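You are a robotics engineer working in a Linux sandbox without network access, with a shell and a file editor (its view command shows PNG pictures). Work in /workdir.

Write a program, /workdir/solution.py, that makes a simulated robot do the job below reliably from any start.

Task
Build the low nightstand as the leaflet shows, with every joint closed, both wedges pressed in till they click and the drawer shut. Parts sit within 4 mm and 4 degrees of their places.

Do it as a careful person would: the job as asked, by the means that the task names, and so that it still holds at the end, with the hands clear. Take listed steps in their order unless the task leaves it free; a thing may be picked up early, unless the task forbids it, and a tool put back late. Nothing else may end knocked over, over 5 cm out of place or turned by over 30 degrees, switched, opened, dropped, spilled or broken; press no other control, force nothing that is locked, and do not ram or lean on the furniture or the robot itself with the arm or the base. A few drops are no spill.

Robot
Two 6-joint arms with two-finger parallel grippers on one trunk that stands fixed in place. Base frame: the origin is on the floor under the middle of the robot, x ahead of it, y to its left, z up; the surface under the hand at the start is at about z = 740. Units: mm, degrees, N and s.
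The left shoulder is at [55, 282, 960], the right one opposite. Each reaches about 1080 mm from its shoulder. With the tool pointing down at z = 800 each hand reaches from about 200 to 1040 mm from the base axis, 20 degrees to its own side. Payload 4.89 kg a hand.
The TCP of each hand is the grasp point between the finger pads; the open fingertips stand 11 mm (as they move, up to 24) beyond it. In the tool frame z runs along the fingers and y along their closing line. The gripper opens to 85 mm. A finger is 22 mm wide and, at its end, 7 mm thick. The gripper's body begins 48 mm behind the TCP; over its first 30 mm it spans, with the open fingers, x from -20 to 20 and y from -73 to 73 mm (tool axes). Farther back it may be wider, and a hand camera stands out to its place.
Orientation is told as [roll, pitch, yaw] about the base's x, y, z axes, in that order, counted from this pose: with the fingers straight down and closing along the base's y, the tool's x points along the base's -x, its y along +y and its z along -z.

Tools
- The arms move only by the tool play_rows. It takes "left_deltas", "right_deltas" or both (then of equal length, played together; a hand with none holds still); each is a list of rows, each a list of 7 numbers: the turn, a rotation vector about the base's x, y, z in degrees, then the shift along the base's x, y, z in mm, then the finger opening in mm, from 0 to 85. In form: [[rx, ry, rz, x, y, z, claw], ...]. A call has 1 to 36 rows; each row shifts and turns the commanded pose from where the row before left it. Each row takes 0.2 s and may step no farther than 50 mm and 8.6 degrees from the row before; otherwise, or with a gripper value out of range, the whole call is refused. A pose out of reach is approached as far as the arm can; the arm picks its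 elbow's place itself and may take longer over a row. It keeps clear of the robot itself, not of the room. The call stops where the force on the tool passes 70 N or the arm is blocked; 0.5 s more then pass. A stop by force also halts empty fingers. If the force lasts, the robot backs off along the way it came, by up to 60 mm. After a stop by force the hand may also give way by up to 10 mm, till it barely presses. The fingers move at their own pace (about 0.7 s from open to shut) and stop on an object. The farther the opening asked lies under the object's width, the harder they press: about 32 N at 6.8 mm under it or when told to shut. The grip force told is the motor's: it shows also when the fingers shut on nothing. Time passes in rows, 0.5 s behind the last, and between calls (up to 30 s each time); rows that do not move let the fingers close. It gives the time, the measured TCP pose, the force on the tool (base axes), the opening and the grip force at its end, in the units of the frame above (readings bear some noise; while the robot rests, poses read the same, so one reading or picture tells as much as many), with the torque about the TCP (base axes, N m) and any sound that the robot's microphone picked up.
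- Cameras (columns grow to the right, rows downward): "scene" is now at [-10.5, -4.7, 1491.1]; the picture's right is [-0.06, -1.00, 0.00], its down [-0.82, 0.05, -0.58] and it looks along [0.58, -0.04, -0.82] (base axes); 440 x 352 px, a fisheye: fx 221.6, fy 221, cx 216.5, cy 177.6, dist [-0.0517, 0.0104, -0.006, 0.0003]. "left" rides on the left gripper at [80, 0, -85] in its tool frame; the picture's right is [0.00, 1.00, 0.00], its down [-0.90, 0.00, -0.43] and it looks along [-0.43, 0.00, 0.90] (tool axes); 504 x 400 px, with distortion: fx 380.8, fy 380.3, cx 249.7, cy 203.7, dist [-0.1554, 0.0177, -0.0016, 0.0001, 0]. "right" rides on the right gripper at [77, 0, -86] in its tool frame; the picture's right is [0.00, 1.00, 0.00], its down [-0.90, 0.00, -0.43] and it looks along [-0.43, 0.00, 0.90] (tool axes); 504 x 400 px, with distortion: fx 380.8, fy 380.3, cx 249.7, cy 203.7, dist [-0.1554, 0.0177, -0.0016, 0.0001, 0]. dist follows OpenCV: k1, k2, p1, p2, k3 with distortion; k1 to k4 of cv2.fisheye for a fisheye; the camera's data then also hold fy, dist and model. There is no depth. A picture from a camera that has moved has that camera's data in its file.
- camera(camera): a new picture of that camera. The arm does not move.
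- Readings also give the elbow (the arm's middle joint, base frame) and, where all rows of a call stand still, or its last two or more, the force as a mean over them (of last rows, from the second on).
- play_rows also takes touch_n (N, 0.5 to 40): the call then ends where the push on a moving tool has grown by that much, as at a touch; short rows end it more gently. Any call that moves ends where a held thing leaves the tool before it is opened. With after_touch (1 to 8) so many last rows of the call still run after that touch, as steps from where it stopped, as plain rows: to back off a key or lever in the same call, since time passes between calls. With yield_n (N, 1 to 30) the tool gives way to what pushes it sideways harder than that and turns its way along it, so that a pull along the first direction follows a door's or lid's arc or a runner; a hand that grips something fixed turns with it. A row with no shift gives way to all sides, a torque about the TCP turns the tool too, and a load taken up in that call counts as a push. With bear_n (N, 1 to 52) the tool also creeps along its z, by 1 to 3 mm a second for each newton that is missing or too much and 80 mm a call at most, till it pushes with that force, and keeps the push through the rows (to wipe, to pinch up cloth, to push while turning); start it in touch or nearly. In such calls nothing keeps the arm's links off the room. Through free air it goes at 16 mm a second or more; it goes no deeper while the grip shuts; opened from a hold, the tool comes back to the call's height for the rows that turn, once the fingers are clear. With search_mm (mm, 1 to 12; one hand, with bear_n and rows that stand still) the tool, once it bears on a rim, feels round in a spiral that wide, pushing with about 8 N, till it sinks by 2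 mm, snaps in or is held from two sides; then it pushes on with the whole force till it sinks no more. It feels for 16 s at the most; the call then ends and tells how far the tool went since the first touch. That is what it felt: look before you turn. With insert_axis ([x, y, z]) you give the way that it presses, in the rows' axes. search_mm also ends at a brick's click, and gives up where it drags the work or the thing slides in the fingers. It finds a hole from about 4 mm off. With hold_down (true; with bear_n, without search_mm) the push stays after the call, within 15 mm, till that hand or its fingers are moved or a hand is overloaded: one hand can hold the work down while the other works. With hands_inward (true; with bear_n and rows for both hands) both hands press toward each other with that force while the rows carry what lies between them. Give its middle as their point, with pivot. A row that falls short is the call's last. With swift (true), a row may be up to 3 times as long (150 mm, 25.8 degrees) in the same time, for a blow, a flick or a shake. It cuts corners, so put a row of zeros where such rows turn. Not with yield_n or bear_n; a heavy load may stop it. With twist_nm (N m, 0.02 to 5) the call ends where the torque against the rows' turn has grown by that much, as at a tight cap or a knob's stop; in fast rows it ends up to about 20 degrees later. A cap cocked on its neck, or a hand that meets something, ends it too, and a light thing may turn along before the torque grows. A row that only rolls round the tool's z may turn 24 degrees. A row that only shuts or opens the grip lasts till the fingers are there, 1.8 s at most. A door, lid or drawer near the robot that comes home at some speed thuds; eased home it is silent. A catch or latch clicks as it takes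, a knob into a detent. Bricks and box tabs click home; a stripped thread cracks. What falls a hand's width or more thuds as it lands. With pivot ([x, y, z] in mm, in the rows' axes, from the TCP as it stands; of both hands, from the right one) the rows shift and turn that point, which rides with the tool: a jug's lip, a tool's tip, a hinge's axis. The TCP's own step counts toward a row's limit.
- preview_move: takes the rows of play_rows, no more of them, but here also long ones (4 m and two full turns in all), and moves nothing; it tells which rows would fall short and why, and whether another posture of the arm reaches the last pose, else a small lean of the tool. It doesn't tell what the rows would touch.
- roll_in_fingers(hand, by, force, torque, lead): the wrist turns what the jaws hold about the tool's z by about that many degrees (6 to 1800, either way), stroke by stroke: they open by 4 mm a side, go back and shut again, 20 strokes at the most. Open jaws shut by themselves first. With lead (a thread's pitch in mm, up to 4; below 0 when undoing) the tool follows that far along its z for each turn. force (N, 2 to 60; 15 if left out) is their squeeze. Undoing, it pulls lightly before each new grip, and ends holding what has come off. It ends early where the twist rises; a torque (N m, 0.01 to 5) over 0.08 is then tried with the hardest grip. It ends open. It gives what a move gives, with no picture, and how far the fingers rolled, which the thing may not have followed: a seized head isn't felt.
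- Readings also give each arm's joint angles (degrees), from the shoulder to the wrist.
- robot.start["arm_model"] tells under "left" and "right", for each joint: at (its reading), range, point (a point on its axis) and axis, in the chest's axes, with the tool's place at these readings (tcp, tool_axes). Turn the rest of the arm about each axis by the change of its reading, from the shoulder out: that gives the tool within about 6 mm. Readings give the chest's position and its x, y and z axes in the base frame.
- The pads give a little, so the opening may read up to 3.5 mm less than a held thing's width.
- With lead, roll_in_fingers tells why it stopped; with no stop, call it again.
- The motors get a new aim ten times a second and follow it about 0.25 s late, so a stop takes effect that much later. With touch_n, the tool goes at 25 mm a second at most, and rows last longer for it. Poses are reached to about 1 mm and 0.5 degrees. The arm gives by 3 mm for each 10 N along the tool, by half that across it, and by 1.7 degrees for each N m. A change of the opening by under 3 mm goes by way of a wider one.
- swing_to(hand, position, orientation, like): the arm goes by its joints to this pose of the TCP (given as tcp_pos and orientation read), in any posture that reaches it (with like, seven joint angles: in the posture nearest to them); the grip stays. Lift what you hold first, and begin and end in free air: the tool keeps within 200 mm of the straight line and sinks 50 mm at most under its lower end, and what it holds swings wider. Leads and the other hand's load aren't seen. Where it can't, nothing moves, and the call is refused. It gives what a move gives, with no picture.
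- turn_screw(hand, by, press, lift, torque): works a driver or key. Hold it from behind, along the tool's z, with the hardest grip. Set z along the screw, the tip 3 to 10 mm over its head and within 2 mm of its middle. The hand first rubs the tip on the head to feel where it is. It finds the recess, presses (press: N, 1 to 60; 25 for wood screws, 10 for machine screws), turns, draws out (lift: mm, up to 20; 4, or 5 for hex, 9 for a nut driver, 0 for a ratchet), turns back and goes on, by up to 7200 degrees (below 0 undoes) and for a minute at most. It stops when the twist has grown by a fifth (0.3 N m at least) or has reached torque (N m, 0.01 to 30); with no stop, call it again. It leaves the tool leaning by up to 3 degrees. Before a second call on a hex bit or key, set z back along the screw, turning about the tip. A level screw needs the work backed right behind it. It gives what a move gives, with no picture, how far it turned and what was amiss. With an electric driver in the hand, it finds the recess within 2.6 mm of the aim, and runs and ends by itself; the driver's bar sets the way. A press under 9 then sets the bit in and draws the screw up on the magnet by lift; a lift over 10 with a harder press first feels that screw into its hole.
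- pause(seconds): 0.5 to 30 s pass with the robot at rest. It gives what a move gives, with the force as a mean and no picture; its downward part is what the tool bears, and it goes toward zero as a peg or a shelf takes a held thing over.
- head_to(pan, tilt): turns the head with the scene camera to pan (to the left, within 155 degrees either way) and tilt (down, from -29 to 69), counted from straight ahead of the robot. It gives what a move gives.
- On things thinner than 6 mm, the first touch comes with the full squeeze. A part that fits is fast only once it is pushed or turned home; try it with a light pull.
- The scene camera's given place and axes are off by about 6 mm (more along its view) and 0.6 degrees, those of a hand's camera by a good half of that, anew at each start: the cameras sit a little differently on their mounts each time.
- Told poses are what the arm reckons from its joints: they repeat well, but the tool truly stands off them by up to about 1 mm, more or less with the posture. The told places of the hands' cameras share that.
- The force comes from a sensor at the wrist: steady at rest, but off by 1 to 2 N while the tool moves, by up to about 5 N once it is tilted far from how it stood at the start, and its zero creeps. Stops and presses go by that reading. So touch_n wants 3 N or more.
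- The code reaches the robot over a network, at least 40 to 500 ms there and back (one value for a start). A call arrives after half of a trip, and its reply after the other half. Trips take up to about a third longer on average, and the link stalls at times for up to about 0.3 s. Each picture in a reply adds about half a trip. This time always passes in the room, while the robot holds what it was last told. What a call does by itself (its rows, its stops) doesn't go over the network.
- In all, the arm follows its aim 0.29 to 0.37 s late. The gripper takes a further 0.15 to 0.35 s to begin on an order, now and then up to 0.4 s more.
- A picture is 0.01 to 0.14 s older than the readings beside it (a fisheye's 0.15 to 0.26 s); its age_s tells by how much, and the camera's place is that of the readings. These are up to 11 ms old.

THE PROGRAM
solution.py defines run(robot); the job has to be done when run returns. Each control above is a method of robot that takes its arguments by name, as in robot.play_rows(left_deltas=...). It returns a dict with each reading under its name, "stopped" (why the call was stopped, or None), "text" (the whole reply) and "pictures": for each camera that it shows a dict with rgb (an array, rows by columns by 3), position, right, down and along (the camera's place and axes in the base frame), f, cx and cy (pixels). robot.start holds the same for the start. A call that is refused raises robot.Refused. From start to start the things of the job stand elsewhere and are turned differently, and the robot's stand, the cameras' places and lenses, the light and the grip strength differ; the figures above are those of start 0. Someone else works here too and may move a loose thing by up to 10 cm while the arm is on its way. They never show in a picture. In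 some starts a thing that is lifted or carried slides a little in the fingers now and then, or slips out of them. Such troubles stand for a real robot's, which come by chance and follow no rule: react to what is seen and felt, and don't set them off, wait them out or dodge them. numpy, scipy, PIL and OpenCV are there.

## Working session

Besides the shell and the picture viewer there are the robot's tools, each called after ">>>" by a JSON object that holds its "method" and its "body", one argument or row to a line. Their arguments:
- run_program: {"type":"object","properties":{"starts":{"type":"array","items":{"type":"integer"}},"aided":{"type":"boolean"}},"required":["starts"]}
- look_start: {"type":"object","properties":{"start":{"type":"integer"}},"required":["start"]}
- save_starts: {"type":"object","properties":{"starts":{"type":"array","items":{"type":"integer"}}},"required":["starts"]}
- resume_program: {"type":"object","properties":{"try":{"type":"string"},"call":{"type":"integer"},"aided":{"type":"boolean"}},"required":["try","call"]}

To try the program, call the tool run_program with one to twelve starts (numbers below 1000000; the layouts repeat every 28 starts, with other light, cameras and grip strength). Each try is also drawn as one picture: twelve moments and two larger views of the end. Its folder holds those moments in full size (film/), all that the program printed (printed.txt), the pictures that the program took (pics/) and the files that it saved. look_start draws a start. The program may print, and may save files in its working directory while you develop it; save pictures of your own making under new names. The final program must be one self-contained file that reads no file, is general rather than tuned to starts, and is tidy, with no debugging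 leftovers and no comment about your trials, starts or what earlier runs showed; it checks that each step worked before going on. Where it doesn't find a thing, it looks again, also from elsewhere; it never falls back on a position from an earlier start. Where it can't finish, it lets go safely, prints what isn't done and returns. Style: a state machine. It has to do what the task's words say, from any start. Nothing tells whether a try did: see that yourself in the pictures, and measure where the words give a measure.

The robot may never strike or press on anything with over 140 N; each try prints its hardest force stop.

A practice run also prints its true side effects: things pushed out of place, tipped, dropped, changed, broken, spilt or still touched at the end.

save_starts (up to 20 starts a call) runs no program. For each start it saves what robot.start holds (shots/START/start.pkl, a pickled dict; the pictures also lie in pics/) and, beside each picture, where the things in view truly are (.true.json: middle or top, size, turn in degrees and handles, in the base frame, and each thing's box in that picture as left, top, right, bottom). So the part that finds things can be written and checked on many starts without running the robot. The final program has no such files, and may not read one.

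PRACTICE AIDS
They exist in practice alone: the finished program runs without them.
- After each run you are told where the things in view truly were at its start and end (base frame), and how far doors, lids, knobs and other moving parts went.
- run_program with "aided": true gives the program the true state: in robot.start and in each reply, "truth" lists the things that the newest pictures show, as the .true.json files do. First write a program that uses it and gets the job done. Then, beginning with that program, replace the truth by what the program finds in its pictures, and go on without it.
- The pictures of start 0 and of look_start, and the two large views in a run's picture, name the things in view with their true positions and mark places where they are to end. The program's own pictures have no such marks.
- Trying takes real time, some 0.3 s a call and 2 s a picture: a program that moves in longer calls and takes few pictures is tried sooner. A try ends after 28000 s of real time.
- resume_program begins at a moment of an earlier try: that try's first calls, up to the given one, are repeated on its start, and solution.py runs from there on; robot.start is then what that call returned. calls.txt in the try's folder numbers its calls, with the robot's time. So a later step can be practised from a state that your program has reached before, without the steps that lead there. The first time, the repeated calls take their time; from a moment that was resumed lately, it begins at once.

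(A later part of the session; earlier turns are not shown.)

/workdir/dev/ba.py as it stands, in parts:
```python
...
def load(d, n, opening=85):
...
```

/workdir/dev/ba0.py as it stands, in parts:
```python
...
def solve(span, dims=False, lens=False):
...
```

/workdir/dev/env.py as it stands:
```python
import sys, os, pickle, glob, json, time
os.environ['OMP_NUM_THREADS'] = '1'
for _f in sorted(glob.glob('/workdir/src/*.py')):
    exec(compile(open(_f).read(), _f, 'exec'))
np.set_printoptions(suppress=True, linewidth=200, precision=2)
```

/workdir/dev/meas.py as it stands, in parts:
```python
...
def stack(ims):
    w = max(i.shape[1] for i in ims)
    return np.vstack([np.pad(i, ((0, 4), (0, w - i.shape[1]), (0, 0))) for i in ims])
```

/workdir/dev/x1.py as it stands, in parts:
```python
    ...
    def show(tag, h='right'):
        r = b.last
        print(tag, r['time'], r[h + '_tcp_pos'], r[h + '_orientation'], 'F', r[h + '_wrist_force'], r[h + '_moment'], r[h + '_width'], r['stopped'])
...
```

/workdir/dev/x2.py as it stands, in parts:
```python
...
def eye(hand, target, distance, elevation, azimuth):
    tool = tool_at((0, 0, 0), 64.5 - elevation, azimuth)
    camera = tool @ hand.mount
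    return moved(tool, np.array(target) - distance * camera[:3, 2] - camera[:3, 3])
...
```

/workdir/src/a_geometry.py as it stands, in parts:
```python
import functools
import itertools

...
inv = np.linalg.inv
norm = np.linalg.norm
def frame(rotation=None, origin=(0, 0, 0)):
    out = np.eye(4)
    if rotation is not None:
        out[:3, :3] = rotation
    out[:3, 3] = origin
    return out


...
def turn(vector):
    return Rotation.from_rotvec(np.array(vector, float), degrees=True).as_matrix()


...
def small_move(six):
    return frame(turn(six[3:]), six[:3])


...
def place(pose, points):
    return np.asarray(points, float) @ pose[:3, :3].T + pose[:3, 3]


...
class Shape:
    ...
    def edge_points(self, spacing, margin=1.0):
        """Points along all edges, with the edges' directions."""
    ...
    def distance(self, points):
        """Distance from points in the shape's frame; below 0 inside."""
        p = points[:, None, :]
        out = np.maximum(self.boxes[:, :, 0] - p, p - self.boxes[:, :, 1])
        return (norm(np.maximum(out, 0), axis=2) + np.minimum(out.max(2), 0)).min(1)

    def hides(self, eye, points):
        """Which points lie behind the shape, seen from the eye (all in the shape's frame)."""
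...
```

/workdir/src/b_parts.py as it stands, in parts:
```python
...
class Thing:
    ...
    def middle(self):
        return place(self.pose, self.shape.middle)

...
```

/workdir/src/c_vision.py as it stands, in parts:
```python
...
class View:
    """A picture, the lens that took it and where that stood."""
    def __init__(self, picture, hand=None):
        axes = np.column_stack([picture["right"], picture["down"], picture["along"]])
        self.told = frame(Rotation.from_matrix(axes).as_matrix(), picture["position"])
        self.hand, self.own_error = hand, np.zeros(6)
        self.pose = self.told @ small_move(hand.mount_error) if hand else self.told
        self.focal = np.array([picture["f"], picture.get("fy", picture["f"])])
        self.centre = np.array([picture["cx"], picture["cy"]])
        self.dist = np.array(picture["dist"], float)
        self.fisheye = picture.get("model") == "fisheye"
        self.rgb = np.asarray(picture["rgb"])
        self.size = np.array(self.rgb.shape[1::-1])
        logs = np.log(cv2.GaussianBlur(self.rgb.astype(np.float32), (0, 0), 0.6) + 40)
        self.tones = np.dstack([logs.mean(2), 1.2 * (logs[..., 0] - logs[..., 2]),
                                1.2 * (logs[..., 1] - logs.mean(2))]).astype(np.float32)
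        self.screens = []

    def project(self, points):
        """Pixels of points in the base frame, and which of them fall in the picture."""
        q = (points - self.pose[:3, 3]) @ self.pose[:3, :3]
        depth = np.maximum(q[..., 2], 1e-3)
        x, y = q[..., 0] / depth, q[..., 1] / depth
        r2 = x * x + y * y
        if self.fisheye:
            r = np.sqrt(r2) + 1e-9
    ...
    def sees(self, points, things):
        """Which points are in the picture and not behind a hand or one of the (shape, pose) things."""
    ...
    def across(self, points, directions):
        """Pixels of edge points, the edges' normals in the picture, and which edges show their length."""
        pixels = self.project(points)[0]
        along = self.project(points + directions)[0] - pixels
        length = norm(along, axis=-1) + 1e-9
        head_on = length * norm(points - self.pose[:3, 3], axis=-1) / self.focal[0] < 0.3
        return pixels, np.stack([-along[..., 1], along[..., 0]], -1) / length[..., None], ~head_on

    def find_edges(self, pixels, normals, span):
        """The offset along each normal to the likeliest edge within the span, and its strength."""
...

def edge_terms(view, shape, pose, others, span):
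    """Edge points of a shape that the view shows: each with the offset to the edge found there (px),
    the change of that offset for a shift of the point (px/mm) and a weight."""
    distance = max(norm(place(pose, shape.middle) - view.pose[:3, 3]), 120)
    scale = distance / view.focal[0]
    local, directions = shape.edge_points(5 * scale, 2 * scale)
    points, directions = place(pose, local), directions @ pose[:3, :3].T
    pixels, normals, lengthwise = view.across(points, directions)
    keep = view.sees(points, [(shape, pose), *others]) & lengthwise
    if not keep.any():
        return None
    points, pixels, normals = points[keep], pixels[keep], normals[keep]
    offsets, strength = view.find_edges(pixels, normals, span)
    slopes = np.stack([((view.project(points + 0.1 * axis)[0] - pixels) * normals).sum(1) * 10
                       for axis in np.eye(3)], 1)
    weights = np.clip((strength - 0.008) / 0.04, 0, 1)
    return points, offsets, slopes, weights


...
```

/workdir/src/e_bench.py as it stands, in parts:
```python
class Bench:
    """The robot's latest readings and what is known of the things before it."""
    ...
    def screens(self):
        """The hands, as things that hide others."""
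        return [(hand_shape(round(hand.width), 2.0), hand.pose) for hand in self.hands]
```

>>> {"method": "run_program", "body": {
  "starts": [0,2,4,11,13,17],
  "aided": true
}}

```text
start 0: the program ran to its end; ended at 37 s after 25 calls; force stops 0; side effects: none; picture: runs/007_start0/film.png
truly, at the start (base frame, mm): nightstand base middle [954.0, -114.0, 759.0], turned -86.0 degrees; grooved post middle [923.0, -309.0, 755.0], turned -90.0 degrees; left side arm middle [781.0, -579.0, 765.0], turned 148.0 degrees; grooved post middle [899.0, -381.0, 755.0], turned -89.0 degrees; right side arm middle [951.0, -552.0, 765.0], turned 29.0 degrees; back board middle [900.0, 97.0, 791.0], turned 0.0 degrees; back board middle [900.0, 147.0, 791.0], turned 0.0 degrees; back board middle [900.0, 197.0, 791.0], turned 0.0 degrees; lugged top panel middle [900.0, 247.0, 861.0], turned 0.0 degrees; oak-fronted drawer box middle [919.0, 404.0, 790.0], turned 173.0 degrees; walnut wedge middle [753.0, -80.0, 765.0], turned -90.0 degrees; walnut wedge middle [753.0, -140.0, 765.0], turned -90.0 degrees
truly, at the end (base frame, mm): nightstand base middle [954.0, -114.0, 759.0], turned -86.0 degrees; grooved post middle [923.0, -309.0, 755.0], turned -90.0 degrees; left side arm middle [781.0, -579.0, 765.0], turned 148.0 degrees; grooved post middle [899.0, -381.0, 755.0], turned -89.0 degrees; right side arm middle [951.0, -552.0, 765.0], turned 29.0 degrees; back board middle [900.0, 97.0, 791.0], turned 0.0 degrees; back board middle [900.0, 147.0, 791.0], turned 0.0 degrees; back board middle [900.0, 197.0, 791.0], turned 0.0 degrees; lugged top panel middle [900.0, 247.0, 861.0], turned 0.0 degrees; oak-fronted drawer box middle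 [919.0, 404.0, 790.0], turned 173.0 degrees; walnut wedge middle [753.0, -80.0, 765.0], turned -90.0 degrees; walnut wedge middle [753.0, -140.0, 765.0], turned -90.0 degrees
right [(940, -110, 760), 450, 62, 15] 3.2 3.4161462783813477 (np.float64(0.4714798879831291), np.float64(0.14142134726243202))
right [(900, -200, 760), 380, 55, 70] 6.8 3.3338398933410645 (np.float64(0.3477399873791041), np.float64(0.2515283246965076))
right [(920, -350, 760), 430, 70, 0] 9.8 3.089459180831909 (np.float64(0.3954512531483964), np.float64(0.10000000000000003))
right [(920, -560, 760), 450, 68, 0] 12.0 3.172574996948242 (np.float64(0.7551156023117481), np.float64(0.33908204641431944))
right [(900, -480, 760), 380, 55, -70] 15.0 2.7231860160827637 (np.float64(0.6669160242936135), np.float64(0.2381878593005397))
right [(920, -380, 760), 360, 35, -10] 17.9 3.0444414615631104 (np.float64(0.7552556493210583), np.float64(0.1414213472624339))
left [(920, 400, 780), 450, 65, 0] 22.7 2.5242319107055664 (np.float64(0.5164213864277452), np.float64(0.14142134726243147))
left [(880, 380, 780), 400, 55, 65] 25.7 3.5208847522735596 (np.float64(0.4972454892734824), np.float64(0.14142134726243138))
left [(900, 200, 800), 420, 40, -20] 29.5 3.9175338745117188 (np.float64(0.5225083867935495), np.float64(0.14142134726243255))
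left [(900, 150, 790), 430, 65, -10] 31.5 2.9575648307800293 (np.float64(0.7444016480305805), np.float64(0.14203706618936532))
left [(880, 50, 770), 430, 55, -65] 34.2 2.9514381885528564 (np.float64(0.30872385214950215), np.float64(0.182438290392005))
left [(850, -60, 760), 360, 45, -20] 36.6 3.0166401863098145 (np.float64(0.1810639639269908), np.float64(0.11542902823683814))

start 2: the program ran to its end; ended at 36 s after 25 calls; force stops 0; side effects: none; picture: runs/007_start2/film.png
truly, at the start (base frame, mm): nightstand base middle [926.0, -108.0, 759.0], turned -80.0 degrees; grooved post middle [905.0, -315.0, 755.0], turned -89.0 degrees; left side arm middle [789.0, -572.0, 765.0], turned 156.0 degrees; grooved post middle [907.0, -379.0, 755.0], turned -90.0 degrees; right side arm middle [1094.0, -554.0, 765.0], turned 19.0 degrees; back board middle [900.0, 97.0, 791.0], turned 0.0 degrees; back board middle [900.0, 147.0, 791.0], turned 0.0 degrees; back board middle [900.0, 197.0, 791.0], turned 0.0 degrees; lugged top panel middle [900.0, 247.0, 861.0], turned 0.0 degrees; oak-fronted drawer box middle [918.0, 409.0, 790.0], turned 175.0 degrees; walnut wedge middle [753.0, -80.0, 765.0], turned -90.0 degrees; walnut wedge middle [753.0, -140.0, 765.0], turned -90.0 degrees
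truly, at the end (base frame, mm): nightstand base middle [926.0, -108.0, 759.0], turned -80.0 degrees; grooved post middle [905.0, -315.0, 755.0], turned -89.0 degrees; left side arm middle [789.0, -572.0, 765.0], turned 156.0 degrees; grooved post middle [907.0, -379.0, 755.0], turned -90.0 degrees; right side arm middle [1094.0, -554.0, 765.0], turned 19.0 degrees; back board middle [900.0, 97.0, 791.0], turned 0.0 degrees; back board middle [900.0, 147.0, 791.0], turned 0.0 degrees; back board middle [900.0, 197.0, 791.0], turned 0.0 degrees; lugged top panel middle [900.0, 247.0, 861.0], turned 0.0 degrees; oak-fronted drawer box middle [918.0, 409.0, 790.0], turned 175.0 degrees; walnut wedge middle [753.0, -80.0, 765.0], turned -90.0 degrees; walnut wedge middle [753.0, -140.0, 765.0], turned -90.0 degrees
right [(940, -110, 760), 450, 62, 15] 2.2 2.698211908340454 (np.float64(0.5653872059501891), np.float64(0.09999999999999994))
right [(900, -200, 760), 380, 55, 70] 4.7 2.5344321727752686 (np.float64(0.510426073188018), np.float64(0.44721341386100644))
right [(920, -350, 760), 430, 70, 0] 7.6 3.8066062927246094 (np.float64(0.4117864637324757), np.float64(0.09999999999999953))
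right [(920, -560, 760), 450, 68, 0] 10.5 3.26336407661438 (np.float64(1.11469627203301), np.float64(0.36055500081778535))
right [(900, -480, 760), 380, 55, -70] 14.2 5.057186126708984 (np.float64(0.9161610064873087), np.float64(0.09999999999999772))
right [(920, -380, 760), 360, 35, -10] 17.8 3.8459818363189697 (np.float64(0.8967986862450699), np.float64(0.3324840461578419))
left [(920, 400, 780), 450, 65, 0] 22.2 3.7614762783050537 (np.float64(0.49943066913639794), np.float64(0.14142134726243152))
left [(880, 380, 780), 400, 55, 65] 25.4 4.134974718093872 (np.float64(0.4467515229970684), np.float64(0.28866795129273587))
left [(900, 200, 800), 420, 40, -20] 29.1 3.8324015140533447 (np.float64(0.6134011706179572), np.float64(0.10819488455994775))
left [(900, 150, 790), 430, 65, -10] 31.1 2.3609509468078613 (np.float64(0.5922908734809729), np.float64(0.2995341191305311))
left [(880, 50, 770), 430, 55, -65] 33.5 2.723860025405884 (np.float64(0.3474545550582939), np.float64(0.19999999999999704))
left [(850, -60, 760), 360, 45, -20] 35.9 2.6640591621398926 (np.float64(0.5491488456931106), np.float64(0.30000000000000376))

start 4: the program ran to its end; ended at 31 s after 25 calls; force stops 0; side effects: none; picture: runs/007_start4/film.png
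truly, at the start (base frame, mm): nightstand base middle [937.0, -112.0, 759.0], turned -86.0 degrees; grooved post middle [895.0, -312.0, 755.0], turned -91.0 degrees; left side arm middle [802.0, -547.0, 765.0], turned 164.0 degrees; grooved post middle [897.0, -376.0, 755.0], turned -89.0 degrees; right side arm middle [1025.0, -554.0, 765.0], turned 45.0 degrees; back board middle [900.0, 97.0, 791.0], turned 0.0 degrees; back board middle [900.0, 147.0, 791.0], turned 0.0 degrees; back board middle [900.0, 197.0, 791.0], turned 0.0 degrees; lugged top panel middle [900.0, 247.0, 861.0], turned 0.0 degrees; oak-fronted drawer box middle [961.0, 408.0, 790.0], turned -179.0 degrees; walnut wedge middle [753.0, -80.0, 765.0], turned -90.0 degrees; walnut wedge middle [753.0, -140.0, 765.0], turned -90.0 degrees
truly, at the end (base frame, mm): nightstand base middle [937.0, -112.0, 759.0], turned -86.0 degrees; grooved post middle [895.0, -312.0, 755.0], turned -91.0 degrees; left side arm middle [802.0, -547.0, 765.0], turned 164.0 degrees; grooved post middle [897.0, -376.0, 755.0], turned -89.0 degrees; right side arm middle [1025.0, -554.0, 765.0], turned 45.0 degrees; back board middle [900.0, 97.0, 791.0], turned 0.0 degrees; back board middle [900.0, 147.0, 791.0], turned 0.0 degrees; back board middle [900.0, 197.0, 791.0], turned 0.0 degrees; lugged top panel middle [900.0, 247.0, 861.0], turned 0.0 degrees; oak-fronted drawer box middle [961.0, 408.0, 790.0], turned -179.0 degrees; walnut wedge middle [753.0, -80.0, 765.0], turned -90.0 degrees; walnut wedge middle [753.0, -140.0, 765.0], turned -90.0 degrees
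right [(940, -110, 760), 450, 62, 15] 1.9 2.547137498855591 (np.float64(0.9624317304726644), np.float64(0.14142134726242947))
right [(900, -200, 760), 380, 55, 70] 4.3 2.9348182678222656 (np.float64(0.47828717723788583), np.float64(0.31091910943885376))
right [(920, -350, 760), 430, 70, 0] 7.0 3.498094081878662 (np.float64(0.6527421862582136), np.float64(0.22360677504512988))
right [(920, -560, 760), 450, 68, 0] 8.9 2.210574150085449 (np.float64(0.5951918720753278), np.float64(0.2423719582285516))
right [(900, -480, 760), 380, 55, -70] 11.7 3.278449535369873 (np.float64(0.5517181091646342), np.float64(0.2083220724941573))
right [(920, -380, 760), 360, 35, -10] 14.3 2.9465863704681396 (np.float64(0.32773538451347406), np.float64(0.14190255010881214))
left [(920, 400, 780), 450, 65, 0] 18.4 2.8179993629455566 (np.float64(0.4249087980365485), np.float64(0.22360677504513018))
left [(880, 380, 780), 400, 55, 65] 21.2 3.769826889038086 (np.float64(0.5306319019661428), np.float64(0.1292247863741994))
left [(900, 200, 800), 420, 40, -20] 24.8 3.9586408138275146 (np.float64(0.6620652101121297), np.float64(0.10000000000000572))
left [(900, 150, 790), 430, 65, -10] 26.7 2.84094500541687 (np.float64(1.1404765369230274), np.float64(0.24523377098323781))
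left [(880, 50, 770), 430, 55, -65] 29.2 2.4206693172454834 (np.float64(0.26359455478833105), np.float64(0.22360677504512574))
left [(850, -60, 760), 360, 45, -20] 31.3 2.504995822906494 (np.float64(0.7137128791186701), np.float64(0.31598158130142256))

start 11: the program ran to its end; ended at 38 s after 25 calls; force stops 0; side effects: none; picture: runs/007_start11/film.png
truly, at the start (base frame, mm): nightstand base middle [917.0, -119.0, 759.0], turned -87.0 degrees; grooved post middle [905.0, -315.0, 755.0], turned -89.0 degrees; left side arm middle [778.0, -582.0, 765.0], turned 152.0 degrees; grooved post middle [943.0, -392.0, 755.0], turned -91.0 degrees; right side arm middle [1008.0, -554.0, 765.0], turned -2.0 degrees; back board middle [900.0, 97.0, 791.0], turned 0.0 degrees; back board middle [900.0, 147.0, 791.0], turned 0.0 degrees; back board middle [900.0, 197.0, 791.0], turned 0.0 degrees; lugged top panel middle [900.0, 247.0, 861.0], turned 0.0 degrees; oak-fronted drawer box middle [892.0, 427.0, 790.0], turned -176.0 degrees; walnut wedge middle [753.0, -80.0, 765.0], turned -90.0 degrees; walnut wedge middle [753.0, -140.0, 765.0], turned -90.0 degrees
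truly, at the end (base frame, mm): nightstand base middle [917.0, -119.0, 759.0], turned -87.0 degrees; grooved post middle [905.0, -315.0, 755.0], turned -89.0 degrees; left side arm middle [778.0, -582.0, 765.0], turned 152.0 degrees; grooved post middle [943.0, -392.0, 755.0], turned -91.0 degrees; right side arm middle [1008.0, -554.0, 765.0], turned -2.0 degrees; back board middle [900.0, 97.0, 791.0], turned 0.0 degrees; back board middle [900.0, 147.0, 791.0], turned 0.0 degrees; back board middle [900.0, 197.0, 791.0], turned 0.0 degrees; lugged top panel middle [900.0, 247.0, 861.0], turned 0.0 degrees; oak-fronted drawer box middle [892.0, 427.0, 790.0], turned -176.0 degrees; walnut wedge middle [753.0, -80.0, 765.0], turned -90.0 degrees; walnut wedge middle [753.0, -140.0, 765.0], turned -90.0 degrees
right [(940, -110, 760), 450, 62, 15] 2.4 2.6684296131134033 (np.float64(0.7951149827513747), np.float64(0.3027787411524716))
right [(900, -200, 760), 380, 55, 70] 5.2 3.450953483581543 (np.float64(0.7217119062207694), np.float64(0.223606775045133))
right [(920, -350, 760), 430, 70, 0] 8.3 2.785306692123413 (np.float64(0.9102585061637238), np.float64(0.1414213472624304))
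right [(920, -560, 760), 450, 68, 0] 11.5 3.3923301696777344 (np.float64(0.9343420945672826), np.float64(0.2236067750451305))
right [(900, -480, 760), 380, 55, -70] 15.6 3.0643765926361084 (np.float64(0.8106596244794192), np.float64(0.1414213472624305))
right [(920, -380, 760), 360, 35, -10] 18.5 3.622910737991333 (np.float64(0.8527644636701895), np.float64(0.3327562844293542))
left [(920, 400, 780), 450, 65, 0] 22.9 2.121908664703369 (np.float64(0.7456149379187179), np.float64(0.14142134726243147))
left [(880, 380, 780), 400, 55, 65] 26.0 3.0381932258605957 (np.float64(0.3479073306519912), np.float64(0.182438290392005))
left [(900, 200, 800), 420, 40, -20] 29.9 3.575289726257324 (np.float64(0.34272647402643847), np.float64(0.19572873419804002))
left [(900, 150, 790), 430, 65, -10] 32.1 3.2937090396881104 (np.float64(0.49814635154956793), np.float64(0.14142134726243147))
left [(880, 50, 770), 430, 55, -65] 34.8 3.1223630905151367 (np.float64(0.08012542880387713), np.float64(0.25844951542202266))
left [(850, -60, 760), 360, 45, -20] 37.3 3.0429115295410156 (np.float64(0.5902648214562227), np.float64(0.21590461531755017))

start 13: the program ran to its end; ended at 34 s after 25 calls; force stops 0; side effects: none; picture: runs/007_start13/film.png
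truly, at the start (base frame, mm): nightstand base middle [966.0, -109.0, 759.0], turned -93.0 degrees; grooved post middle [920.0, -309.0, 755.0], turned -91.0 degrees; left side arm middle [777.0, -550.0, 765.0], turned 158.0 degrees; grooved post middle [902.0, -371.0, 755.0], turned -91.0 degrees; right side arm middle [924.0, -604.0, 765.0], turned 28.0 degrees; back board middle [900.0, 97.0, 791.0], turned 0.0 degrees; back board middle [900.0, 147.0, 791.0], turned 0.0 degrees; back board middle [900.0, 197.0, 791.0], turned 0.0 degrees; lugged top panel middle [900.0, 247.0, 861.0], turned 0.0 degrees; oak-fronted drawer box middle [870.0, 411.0, 790.0], turned -176.0 degrees; walnut wedge middle [753.0, -80.0, 765.0], turned -90.0 degrees; walnut wedge middle [753.0, -140.0, 765.0], turned -90.0 degrees
truly, at the end (base frame, mm): nightstand base middle [966.0, -109.0, 759.0], turned -93.0 degrees; grooved post middle [920.0, -309.0, 755.0], turned -91.0 degrees; left side arm middle [777.0, -550.0, 765.0], turned 158.0 degrees; grooved post middle [902.0, -371.0, 755.0], turned -91.0 degrees; right side arm middle [924.0, -604.0, 765.0], turned 28.0 degrees; back board middle [900.0, 97.0, 791.0], turned 0.0 degrees; back board middle [900.0, 147.0, 791.0], turned 0.0 degrees; back board middle [900.0, 197.0, 791.0], turned 0.0 degrees; lugged top panel middle [900.0, 247.0, 861.0], turned 0.0 degrees; oak-fronted drawer box middle [870.0, 411.0, 790.0], turned -176.0 degrees; walnut wedge middle [753.0, -80.0, 765.0], turned -90.0 degrees; walnut wedge middle [753.0, -140.0, 765.0], turned -90.0 degrees
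right [(940, -110, 760), 450, 62, 15] 2.1 3.1263270378112793 (np.float64(0.7421565990153681), np.float64(0.24143337690187794))
right [(900, -200, 760), 380, 55, 70] 4.7 2.3764567375183105 (np.float64(0.5601956954497216), np.float64(0.16334572918828258))
right [(920, -350, 760), 430, 70, 0] 7.6 3.93607759475708 (np.float64(1.0564798313270813), np.float64(0.20000000000000004))
right [(920, -560, 760), 450, 68, 0] 9.8 2.7256438732147217 (np.float64(0.8237492611016264), np.float64(0.2828426406755661))
right [(900, -480, 760), 380, 55, -70] 12.8 3.6324079036712646 (np.float64(0.5416186968559796), np.float64(0.09999999999999026))
right [(920, -380, 760), 360, 35, -10] 15.7 3.0796337127685547 (np.float64(0.5769717855831263), np.float64(0.14200955907509344))
left [(920, 400, 780), 450, 65, 0] 20.4 2.847701072692871 (np.float64(0.3473519597064224), np.float64(0.2993009647500408))
left [(880, 380, 780), 400, 55, 65] 23.3 3.245561122894287 (np.float64(0.32438445698972557), np.float64(0.31622772989363446))
left [(900, 200, 800), 420, 40, -20] 27.1 3.2460179328918457 (np.float64(0.515037398981744), np.float64(0.2082798352471623))
left [(900, 150, 790), 430, 65, -10] 29.2 2.925396203994751 (np.float64(0.778787502805595), np.float64(0.1420370661893631))
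left [(880, 50, 770), 430, 55, -65] 31.8 2.970672130584717 (np.float64(0.25900412417361646), np.float64(0.2311547160044298))
left [(850, -60, 760), 360, 45, -20] 34.1 2.7976925373077393 (np.float64(0.790576299048352), np.float64(4.8333687935843324e-15))

start 17: the program ran to its end; ended at 34 s after 25 calls; force stops 0; side effects: none; picture: runs/007_start17/film.png
truly, at the start (base frame, mm): nightstand base middle [934.0, -126.0, 759.0], turned -91.0 degrees; grooved post middle [952.0, -324.0, 755.0], turned -89.0 degrees; left side arm middle [801.0, -551.0, 765.0], turned 140.0 degrees; grooved post middle [908.0, -384.0, 755.0], turned -89.0 degrees; right side arm middle [1077.0, -574.0, 765.0], turned 50.0 degrees; back board middle [900.0, 97.0, 791.0], turned 0.0 degrees; back board middle [900.0, 147.0, 791.0], turned 0.0 degrees; back board middle [900.0, 197.0, 791.0], turned 0.0 degrees; lugged top panel middle [900.0, 247.0, 861.0], turned 0.0 degrees; oak-fronted drawer box middle [899.0, 423.0, 790.0], turned 180.0 degrees; walnut wedge middle [753.0, -80.0, 765.0], turned -90.0 degrees; walnut wedge middle [753.0, -140.0, 765.0], turned -90.0 degrees
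truly, at the end (base frame, mm): nightstand base middle [934.0, -126.0, 759.0], turned -91.0 degrees; grooved post middle [952.0, -324.0, 755.0], turned -89.0 degrees; left side arm middle [801.0, -551.0, 765.0], turned 140.0 degrees; grooved post middle [908.0, -384.0, 755.0], turned -89.0 degrees; right side arm middle [1077.0, -574.0, 765.0], turned 50.0 degrees; back board middle [900.0, 97.0, 791.0], turned 0.0 degrees; back board middle [900.0, 147.0, 791.0], turned 0.0 degrees; back board middle [900.0, 197.0, 791.0], turned 0.0 degrees; lugged top panel middle [900.0, 247.0, 861.0], turned 0.0 degrees; oak-fronted drawer box middle [899.0, 423.0, 790.0], turned 180.0 degrees; walnut wedge middle [753.0, -80.0, 765.0], turned -90.0 degrees; walnut wedge middle [753.0, -140.0, 765.0], turned -90.0 degrees
right [(940, -110, 760), 450, 62, 15] 3.0 3.4909486770629883 (np.float64(0.6967382404625193), np.float64(0.2484147315725124))
right [(900, -200, 760), 380, 55, 70] 6.3 3.9265053272247314 (np.float64(1.201234731451597), np.float64(0.2581400934646813))
right [(920, -350, 760), 430, 70, 0] 9.1 3.0871798992156982 (np.float64(0.8450851112092568), np.float64(0.31622772989363507))
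right [(920, -560, 760), 450, 68, 0] 11.2 2.631347894668579 (np.float64(0.8075642194403467), np.float64(0.3707471041310014))
right [(900, -480, 760), 380, 55, -70] 14.0 3.5981531143188477 (np.float64(0.8318965187594803), np.float64(0.223606775045133))
right [(920, -380, 760), 360, 35, -10] 16.7 2.4077720642089844 (np.float64(0.856907098126698), np.float64(0.19965883971567236))
left [(920, 400, 780), 450, 65, 0] 20.9 3.0703890323638916 (np.float64(0.5070758553524408), np.float64(0.19999999999999996))
left [(880, 380, 780), 400, 55, 65] 23.8 2.9920859336853027 (np.float64(0.5592444633163107), np.float64(0.14142134726243125))
left [(900, 200, 800), 420, 40, -20] 27.4 3.4633328914642334 (np.float64(0.3723530013887578), np.float64(0.20827983524716603))
left [(900, 150, 790), 430, 65, -10] 29.4 2.1564719676971436 (np.float64(0.5073833377896712), np.float64(0.10000000000000016))
left [(880, 50, 770), 430, 55, -65] 31.9 2.861952543258667 (np.float64(0.24205752084452414), np.float64(0.2000000000000004))
left [(850, -60, 760), 360, 45, -20] 34.1 3.1278061866760254 (np.float64(0.14539582989604097), np.float64(0.2236067750451343))
```

```bash
cd /workdir; python - <<'E'
s=open('src/c_vision.py').read()
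s=s[:s.index("def edge_terms(")]
s=s.replace('''        self.screens = []

''','''        self.screens = []

    def from_pose(self, pose):
        """The same lens standing elsewhere."""
        view = copy.copy(self)
        view.pose = pose
        return view

''',1)
s+='''class EdgeMatch:
    """The edge points of a thing that a view shows, each with the offset to the edge found there (px),
    that offset's change for a shift of the point (px/mm), and a weight."""

    def __init__(self, view, thing, things, span):
        pose, shape = thing.pose, thing.shape
        scale = max(shape.distance(place(inv(pose), view.pose[None, :3, 3]))[0], 110) / view.focal[0]
        local, directions = shape.edge_points(6 * scale, 2 * scale)
        points = place(pose, local)
        pixels, normals, lengthwise = view.across(points, directions @ pose[:3, :3].T)
        keep = view.sees(points, [(t.shape, t.pose) for t in {thing, *things}]) & lengthwise
        self.points, self.pixels, normals = points[keep], pixels[keep], normals[keep]
        self.offsets = self.weights = np.zeros(0)
        self.slopes = np.zeros((0, 3))
        if keep.any():
            self.offsets, strength = view.find_edges(self.pixels, normals, span)
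            self.slopes = np.stack([((view.project(self.points + 0.1 * axis)[0] - self.pixels) * normals).sum(1)
                                    for axis in np.eye(3)], 1) * 10
            self.weights = (np.clip((strength - 0.008) / 0.04, 0, 1)
                            * np.clip(1 - (self.offsets / max(1.2 * span, 1.5)) ** 2, 0, 1) ** 2)

    def slopes_in(self, pivot):
        """The offsets' change for a small move of the thing, given in the pivot's frame."""
        turning = np.cross(self.points - pivot[:3, 3], self.slopes) * np.radians(1)
        return np.hstack([self.slopes @ pivot[:3, :3], turning @ pivot[:3, :3]])


def support(views, members, things):
    """How many edge points of the members the views should show, and the share that they do show."""
    matches = [EdgeMatch(view, member, things, 1.5) for view in views for member in members]
    count = sum(len(match.weights) for match in matches)
    return count, sum(match.weights.sum() for match in matches) / max(count, 1)


RESTING = (30, 30, 0.05, 0.01, 0.01, 15)   # how far a thing on a level surface may be from its guess
MOUNT_SPREAD = np.array([5, 5, 5, 0.6, 0.6, 0.6])
VIEW_SPREAD = np.array([0.3, 0.3, 0.3, 0.03, 0.03, 0.03])
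EDGE_NOISE = 1.5


def fit(views, spreads, things, spans=(4, 3, 2, 1.5, 1.5), calibrate=False):
    """Moves things until their edges lie on those in the views. spreads gives for each of them the
    leeway (mm and degrees) in the base's axes, or in the tool's if it is held. What a thing carries
    moves with it. With calibrate, the errors of the cameras' mounts are found as well."""
    pivots, rests = {}, {}
    for thing in spreads:
        held = isinstance(thing.carrier, Hand)
        pivots[thing] = thing.carrier.pose if held else frame(None, thing.middle)
        rests[thing] = inv(pivots[thing]) @ thing.pose
    errors = {thing: np.zeros(6) for thing in spreads}
    leeway = dict(spreads)
    for view in views:
        errors[view], leeway[view] = np.zeros(6), VIEW_SPREAD
        if calibrate:
            errors[view.hand], leeway[view.hand] = view.hand.mount_error.copy(), MOUNT_SPREAD
    columns = {key: np.arange(6) + 6 * i for i, key in enumerate(errors)}
    prior = np.concatenate([1.0 / np.square(leeway[key]) for key in errors])
    for span in spans:
        normal, pull = np.diag(prior), -prior * np.concatenate(list(errors.values()))
        for view, thing in itertools.product(views, spreads):
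            for member in [thing] + [t for t in things if t.carrier is thing and t not in spreads]:
                match = EdgeMatch(view, member, things, span)
                by_camera = -match.slopes_in(view.pose)
                keys = [thing, view] + [view.hand] * calibrate
                slopes = np.hstack([match.slopes_in(pivots[thing]), by_camera] + [by_camera] * calibrate)
                weighted, at = slopes.T * match.weights / EDGE_NOISE ** 2, np.concatenate([columns[k] for k in keys])
                normal[np.ix_(at, at)] += weighted @ slopes
                pull[at] += weighted @ match.offsets
        step = np.linalg.solve(normal, pull)
        for key in errors:
            errors[key] += step[columns[key]]
        for thing in spreads:
            thing.pose = pivots[thing] @ small_move(errors[thing]) @ rests[thing]
        for view in views:
            if calibrate:
                view.hand.mount_error = errors[view.hand].copy()
            view.pose = view.told @ small_move(view.hand.mount_error) @ small_move(errors[view])


class Plan:
    """What the views show of a level patch of the room, as seen from straight above."""
    CELL, WAYS = 2.0, 8

    def __init__(self, views, middle, reach, known):
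        self.cells = int(reach / self.CELL)
        steps = np.arange(-self.cells, self.cells + 1) * self.CELL
        self.ground = np.stack(np.meshgrid(middle[0] + steps, middle[1] + steps), -1)
        self.views = [(view, self._open_pixels(view, known), self._woodiness(view)) for view in views]
        self.levels = {}

    @staticmethod
    def _open_pixels(view, known):
        mask = np.ones(view.rgb.shape[:2], np.float32)
        for shape, pose in [(t.shape, t.pose) for t in known] + view.screens:
            for box in shape.boxes:
                corners = place(pose, list(itertools.product(*box)))
                ahead = (corners - view.pose[:3, 3]) @ view.pose[:3, 2] > 15
                if ahead.sum() > 2 and view.project(corners)[1].any():
                    hull = cv2.convexHull(view.project(corners[ahead])[0].clip(-2000, 2000).astype(np.int32))
                    cv2.fillConvexPoly(mask, hull, 0.0)
        return cv2.erode(mask, np.ones((3, 3)))

    @staticmethod
    def _woodiness(view):
        warmth = cv2.GaussianBlur(view.tones[..., 1], (0, 0), 1.0)
        return np.clip((warmth - np.percentile(warmth, 25) - 0.08) / 0.15, 0, 1)

    def level(self, z):
        """Evidence, in the plane at this height, for an edge of each direction, and lastly for wood."""
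        z = round(z)
        if z not in self.levels:
            total, weight = np.zeros((self.WAYS + 1, *self.ground.shape[:2]), np.float32), 0.0
            for view, open_pixels, wood in self.views:
                pixels, inside = view.project(np.dstack([self.ground, np.full(self.ground.shape[:2], z)]))
                pixels = pixels.astype(np.float32)
                tones, valid, wood = [cv2.remap(image, pixels, None, cv2.INTER_LINEAR)
                                      for image in (view.tones, open_pixels, wood)]
                valid = cv2.erode(valid * inside, np.ones((3, 3)))
                gx, gy = cv2.Sobel(tones, -1, 1, 0) / 8, cv2.Sobel(tones, -1, 0, 1) / 8
                for way in range(self.WAYS):
                    c, s = np.cos(np.pi * way / self.WAYS), np.sin(np.pi * way / self.WAYS)
                    edge = np.maximum(norm(gy * c - gx * s, axis=2) - norm(gx * c + gy * s, axis=2), 0)
                    total[way] += cv2.GaussianBlur(edge / (edge + 0.04), (0, 0), 0.8) * valid
                total[-1] += wood * valid
                weight = weight + valid
            total[:-1] = (total[:-1] + 0.03) / (weight + 0.3)
            total[-1] = (total[-1] + 0.15) / (weight + 0.3)
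            self.levels[z] = total
        return self.levels[z]

    def candidates(self, shape, rotation, surface, yaws, count):
        """The likeliest poses of a shape that rests on the surface so turned, and by one of the yaws."""
        lying = frame(rotation, -rotation @ shape.middle)
        lying[2, 3] += surface - place(lying, shape.corners)[:, 2].min()
        size = norm(shape.high - shape.low)
        points, directions = shape.edge_points(size / 22)
        above = place(inv(lying), [0, 0, 1e5])
        shown = ~shape.hides(above, points + 0.8 * lying[2, :3]) & (np.abs(directions @ lying[2, :3]) < 0.5)
        points, directions = place(lying, points[shown]), directions[shown] @ rotation.T
        tops = place(lying, shape.boxes.mean(2)[:, None] + np.diff(shape.boxes)[:, None, :, 0] * np.array(
            [0.5 * lying[2, :3] + (1 - np.abs(lying[2, :3])) * f for f in np.linspace(-0.4, 0.4, 5)])).reshape(-1, 3)
        margin = int(size / 2 / self.CELL) + 1
        width = 2 * (self.cells - margin) + 1
        found = []
        for yaw in yaws:
            turned = turn(Z * yaw)
            ways = np.round(np.arctan2(*(directions @ turned.T)[:, 1::-1].T) / np.pi * self.WAYS).astype(int)
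            score = np.zeros((width, width), np.float32)
            for group, layers, worth in ((points, ways % self.WAYS, 1.0), (tops, [-1] * len(tops), 0.25)):
                for (x, y, z), layer in zip(group @ turned.T, layers):
                    i, j = margin + round(y / self.CELL), margin + round(x / self.CELL)
                    score += self.level(z)[layer, i:i + width, j:j + width] * (worth / len(group))
            for _ in range(2):
                i, j = np.unravel_index(score.argmax(), score.shape)
                found.append((score[i, j], frame(turned, (*self.ground[i + margin, j + margin], 0)) @ lying))
                score[max(i - 3, 0):i + 4, max(j - 3, 0):j + 4] = 0
        best = []
        for score, pose in sorted(found, key=lambda entry: -entry[0]):
            if len(best) < count and all(np.abs(place(pose, shape.corners) - place(other, shape.corners)).max() > 14
                                         for _, other in best):
                best.append((score, pose))
        return best
'''
open('src/c_vision.py','w').write(s)
s=open('src/a_geometry.py').read()
s=s.replace("import functools\n","import copy\nimport functools\n")
open('src/a_geometry.py','w').write(s)
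E
cat >> dev/env.py <<'E'
def draw(v, things, sc=2, span=2):
    im = cv2.resize(np.ascontiguousarray(v.rgb[:, :, ::-1]), None, fx=sc, fy=sc, interpolation=cv2.INTER_CUBIC)
    for t in things:
        m = EdgeMatch(v, t, things, span)
        for p, o, w in zip(m.pixels, m.offsets, m.weights):
            c = (255, 0, 0) if w < .2 else (0, 255, 0) if abs(o) < .7 else (0, 0, 255)
            cv2.circle(im, tuple(np.round(((p + .5) * sc - .5) * 16).astype(int)), 14, c, -1, cv2.LINE_AA, 4)
    return np.ascontiguousarray(im[::-1, ::-1]) if not v.fisheye else im
def mosaic(ims, n, path):
    ims = list(ims)
    while len(ims) % n: ims.append(np.zeros_like(ims[0]))
    cv2.imwrite(path, np.vstack([np.hstack(ims[i:i+n]) for i in range(0, len(ims), n)]))
def load_survey(d):
    start, out = pickle.load(open(f'{d}/survey.pkl', 'rb'))
    class R: pass
    R.start = start
    b = Bench(R); views = []; truth = {}
    for side, reading, r in out:
        b.reading = reading; v = View(r['pictures'][side], getattr(b, side)); v.screens = b.screens(); views.append(v)
        for t in r.get('truth', []): truth[(t['name'], tuple(t['centre']))] = t
    return b, views, list(truth.values())
E
cat > /tmp/t.py <<'E'
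exec(open('/workdir/dev/env.py').read())
b,views,truth=load_survey('/workdir/runs/007_start2')
mosaic([draw(v,[],1) for v in views],4,'/tmp/a.png')
E
python /tmp/t.py
```

```text
(no output)
```

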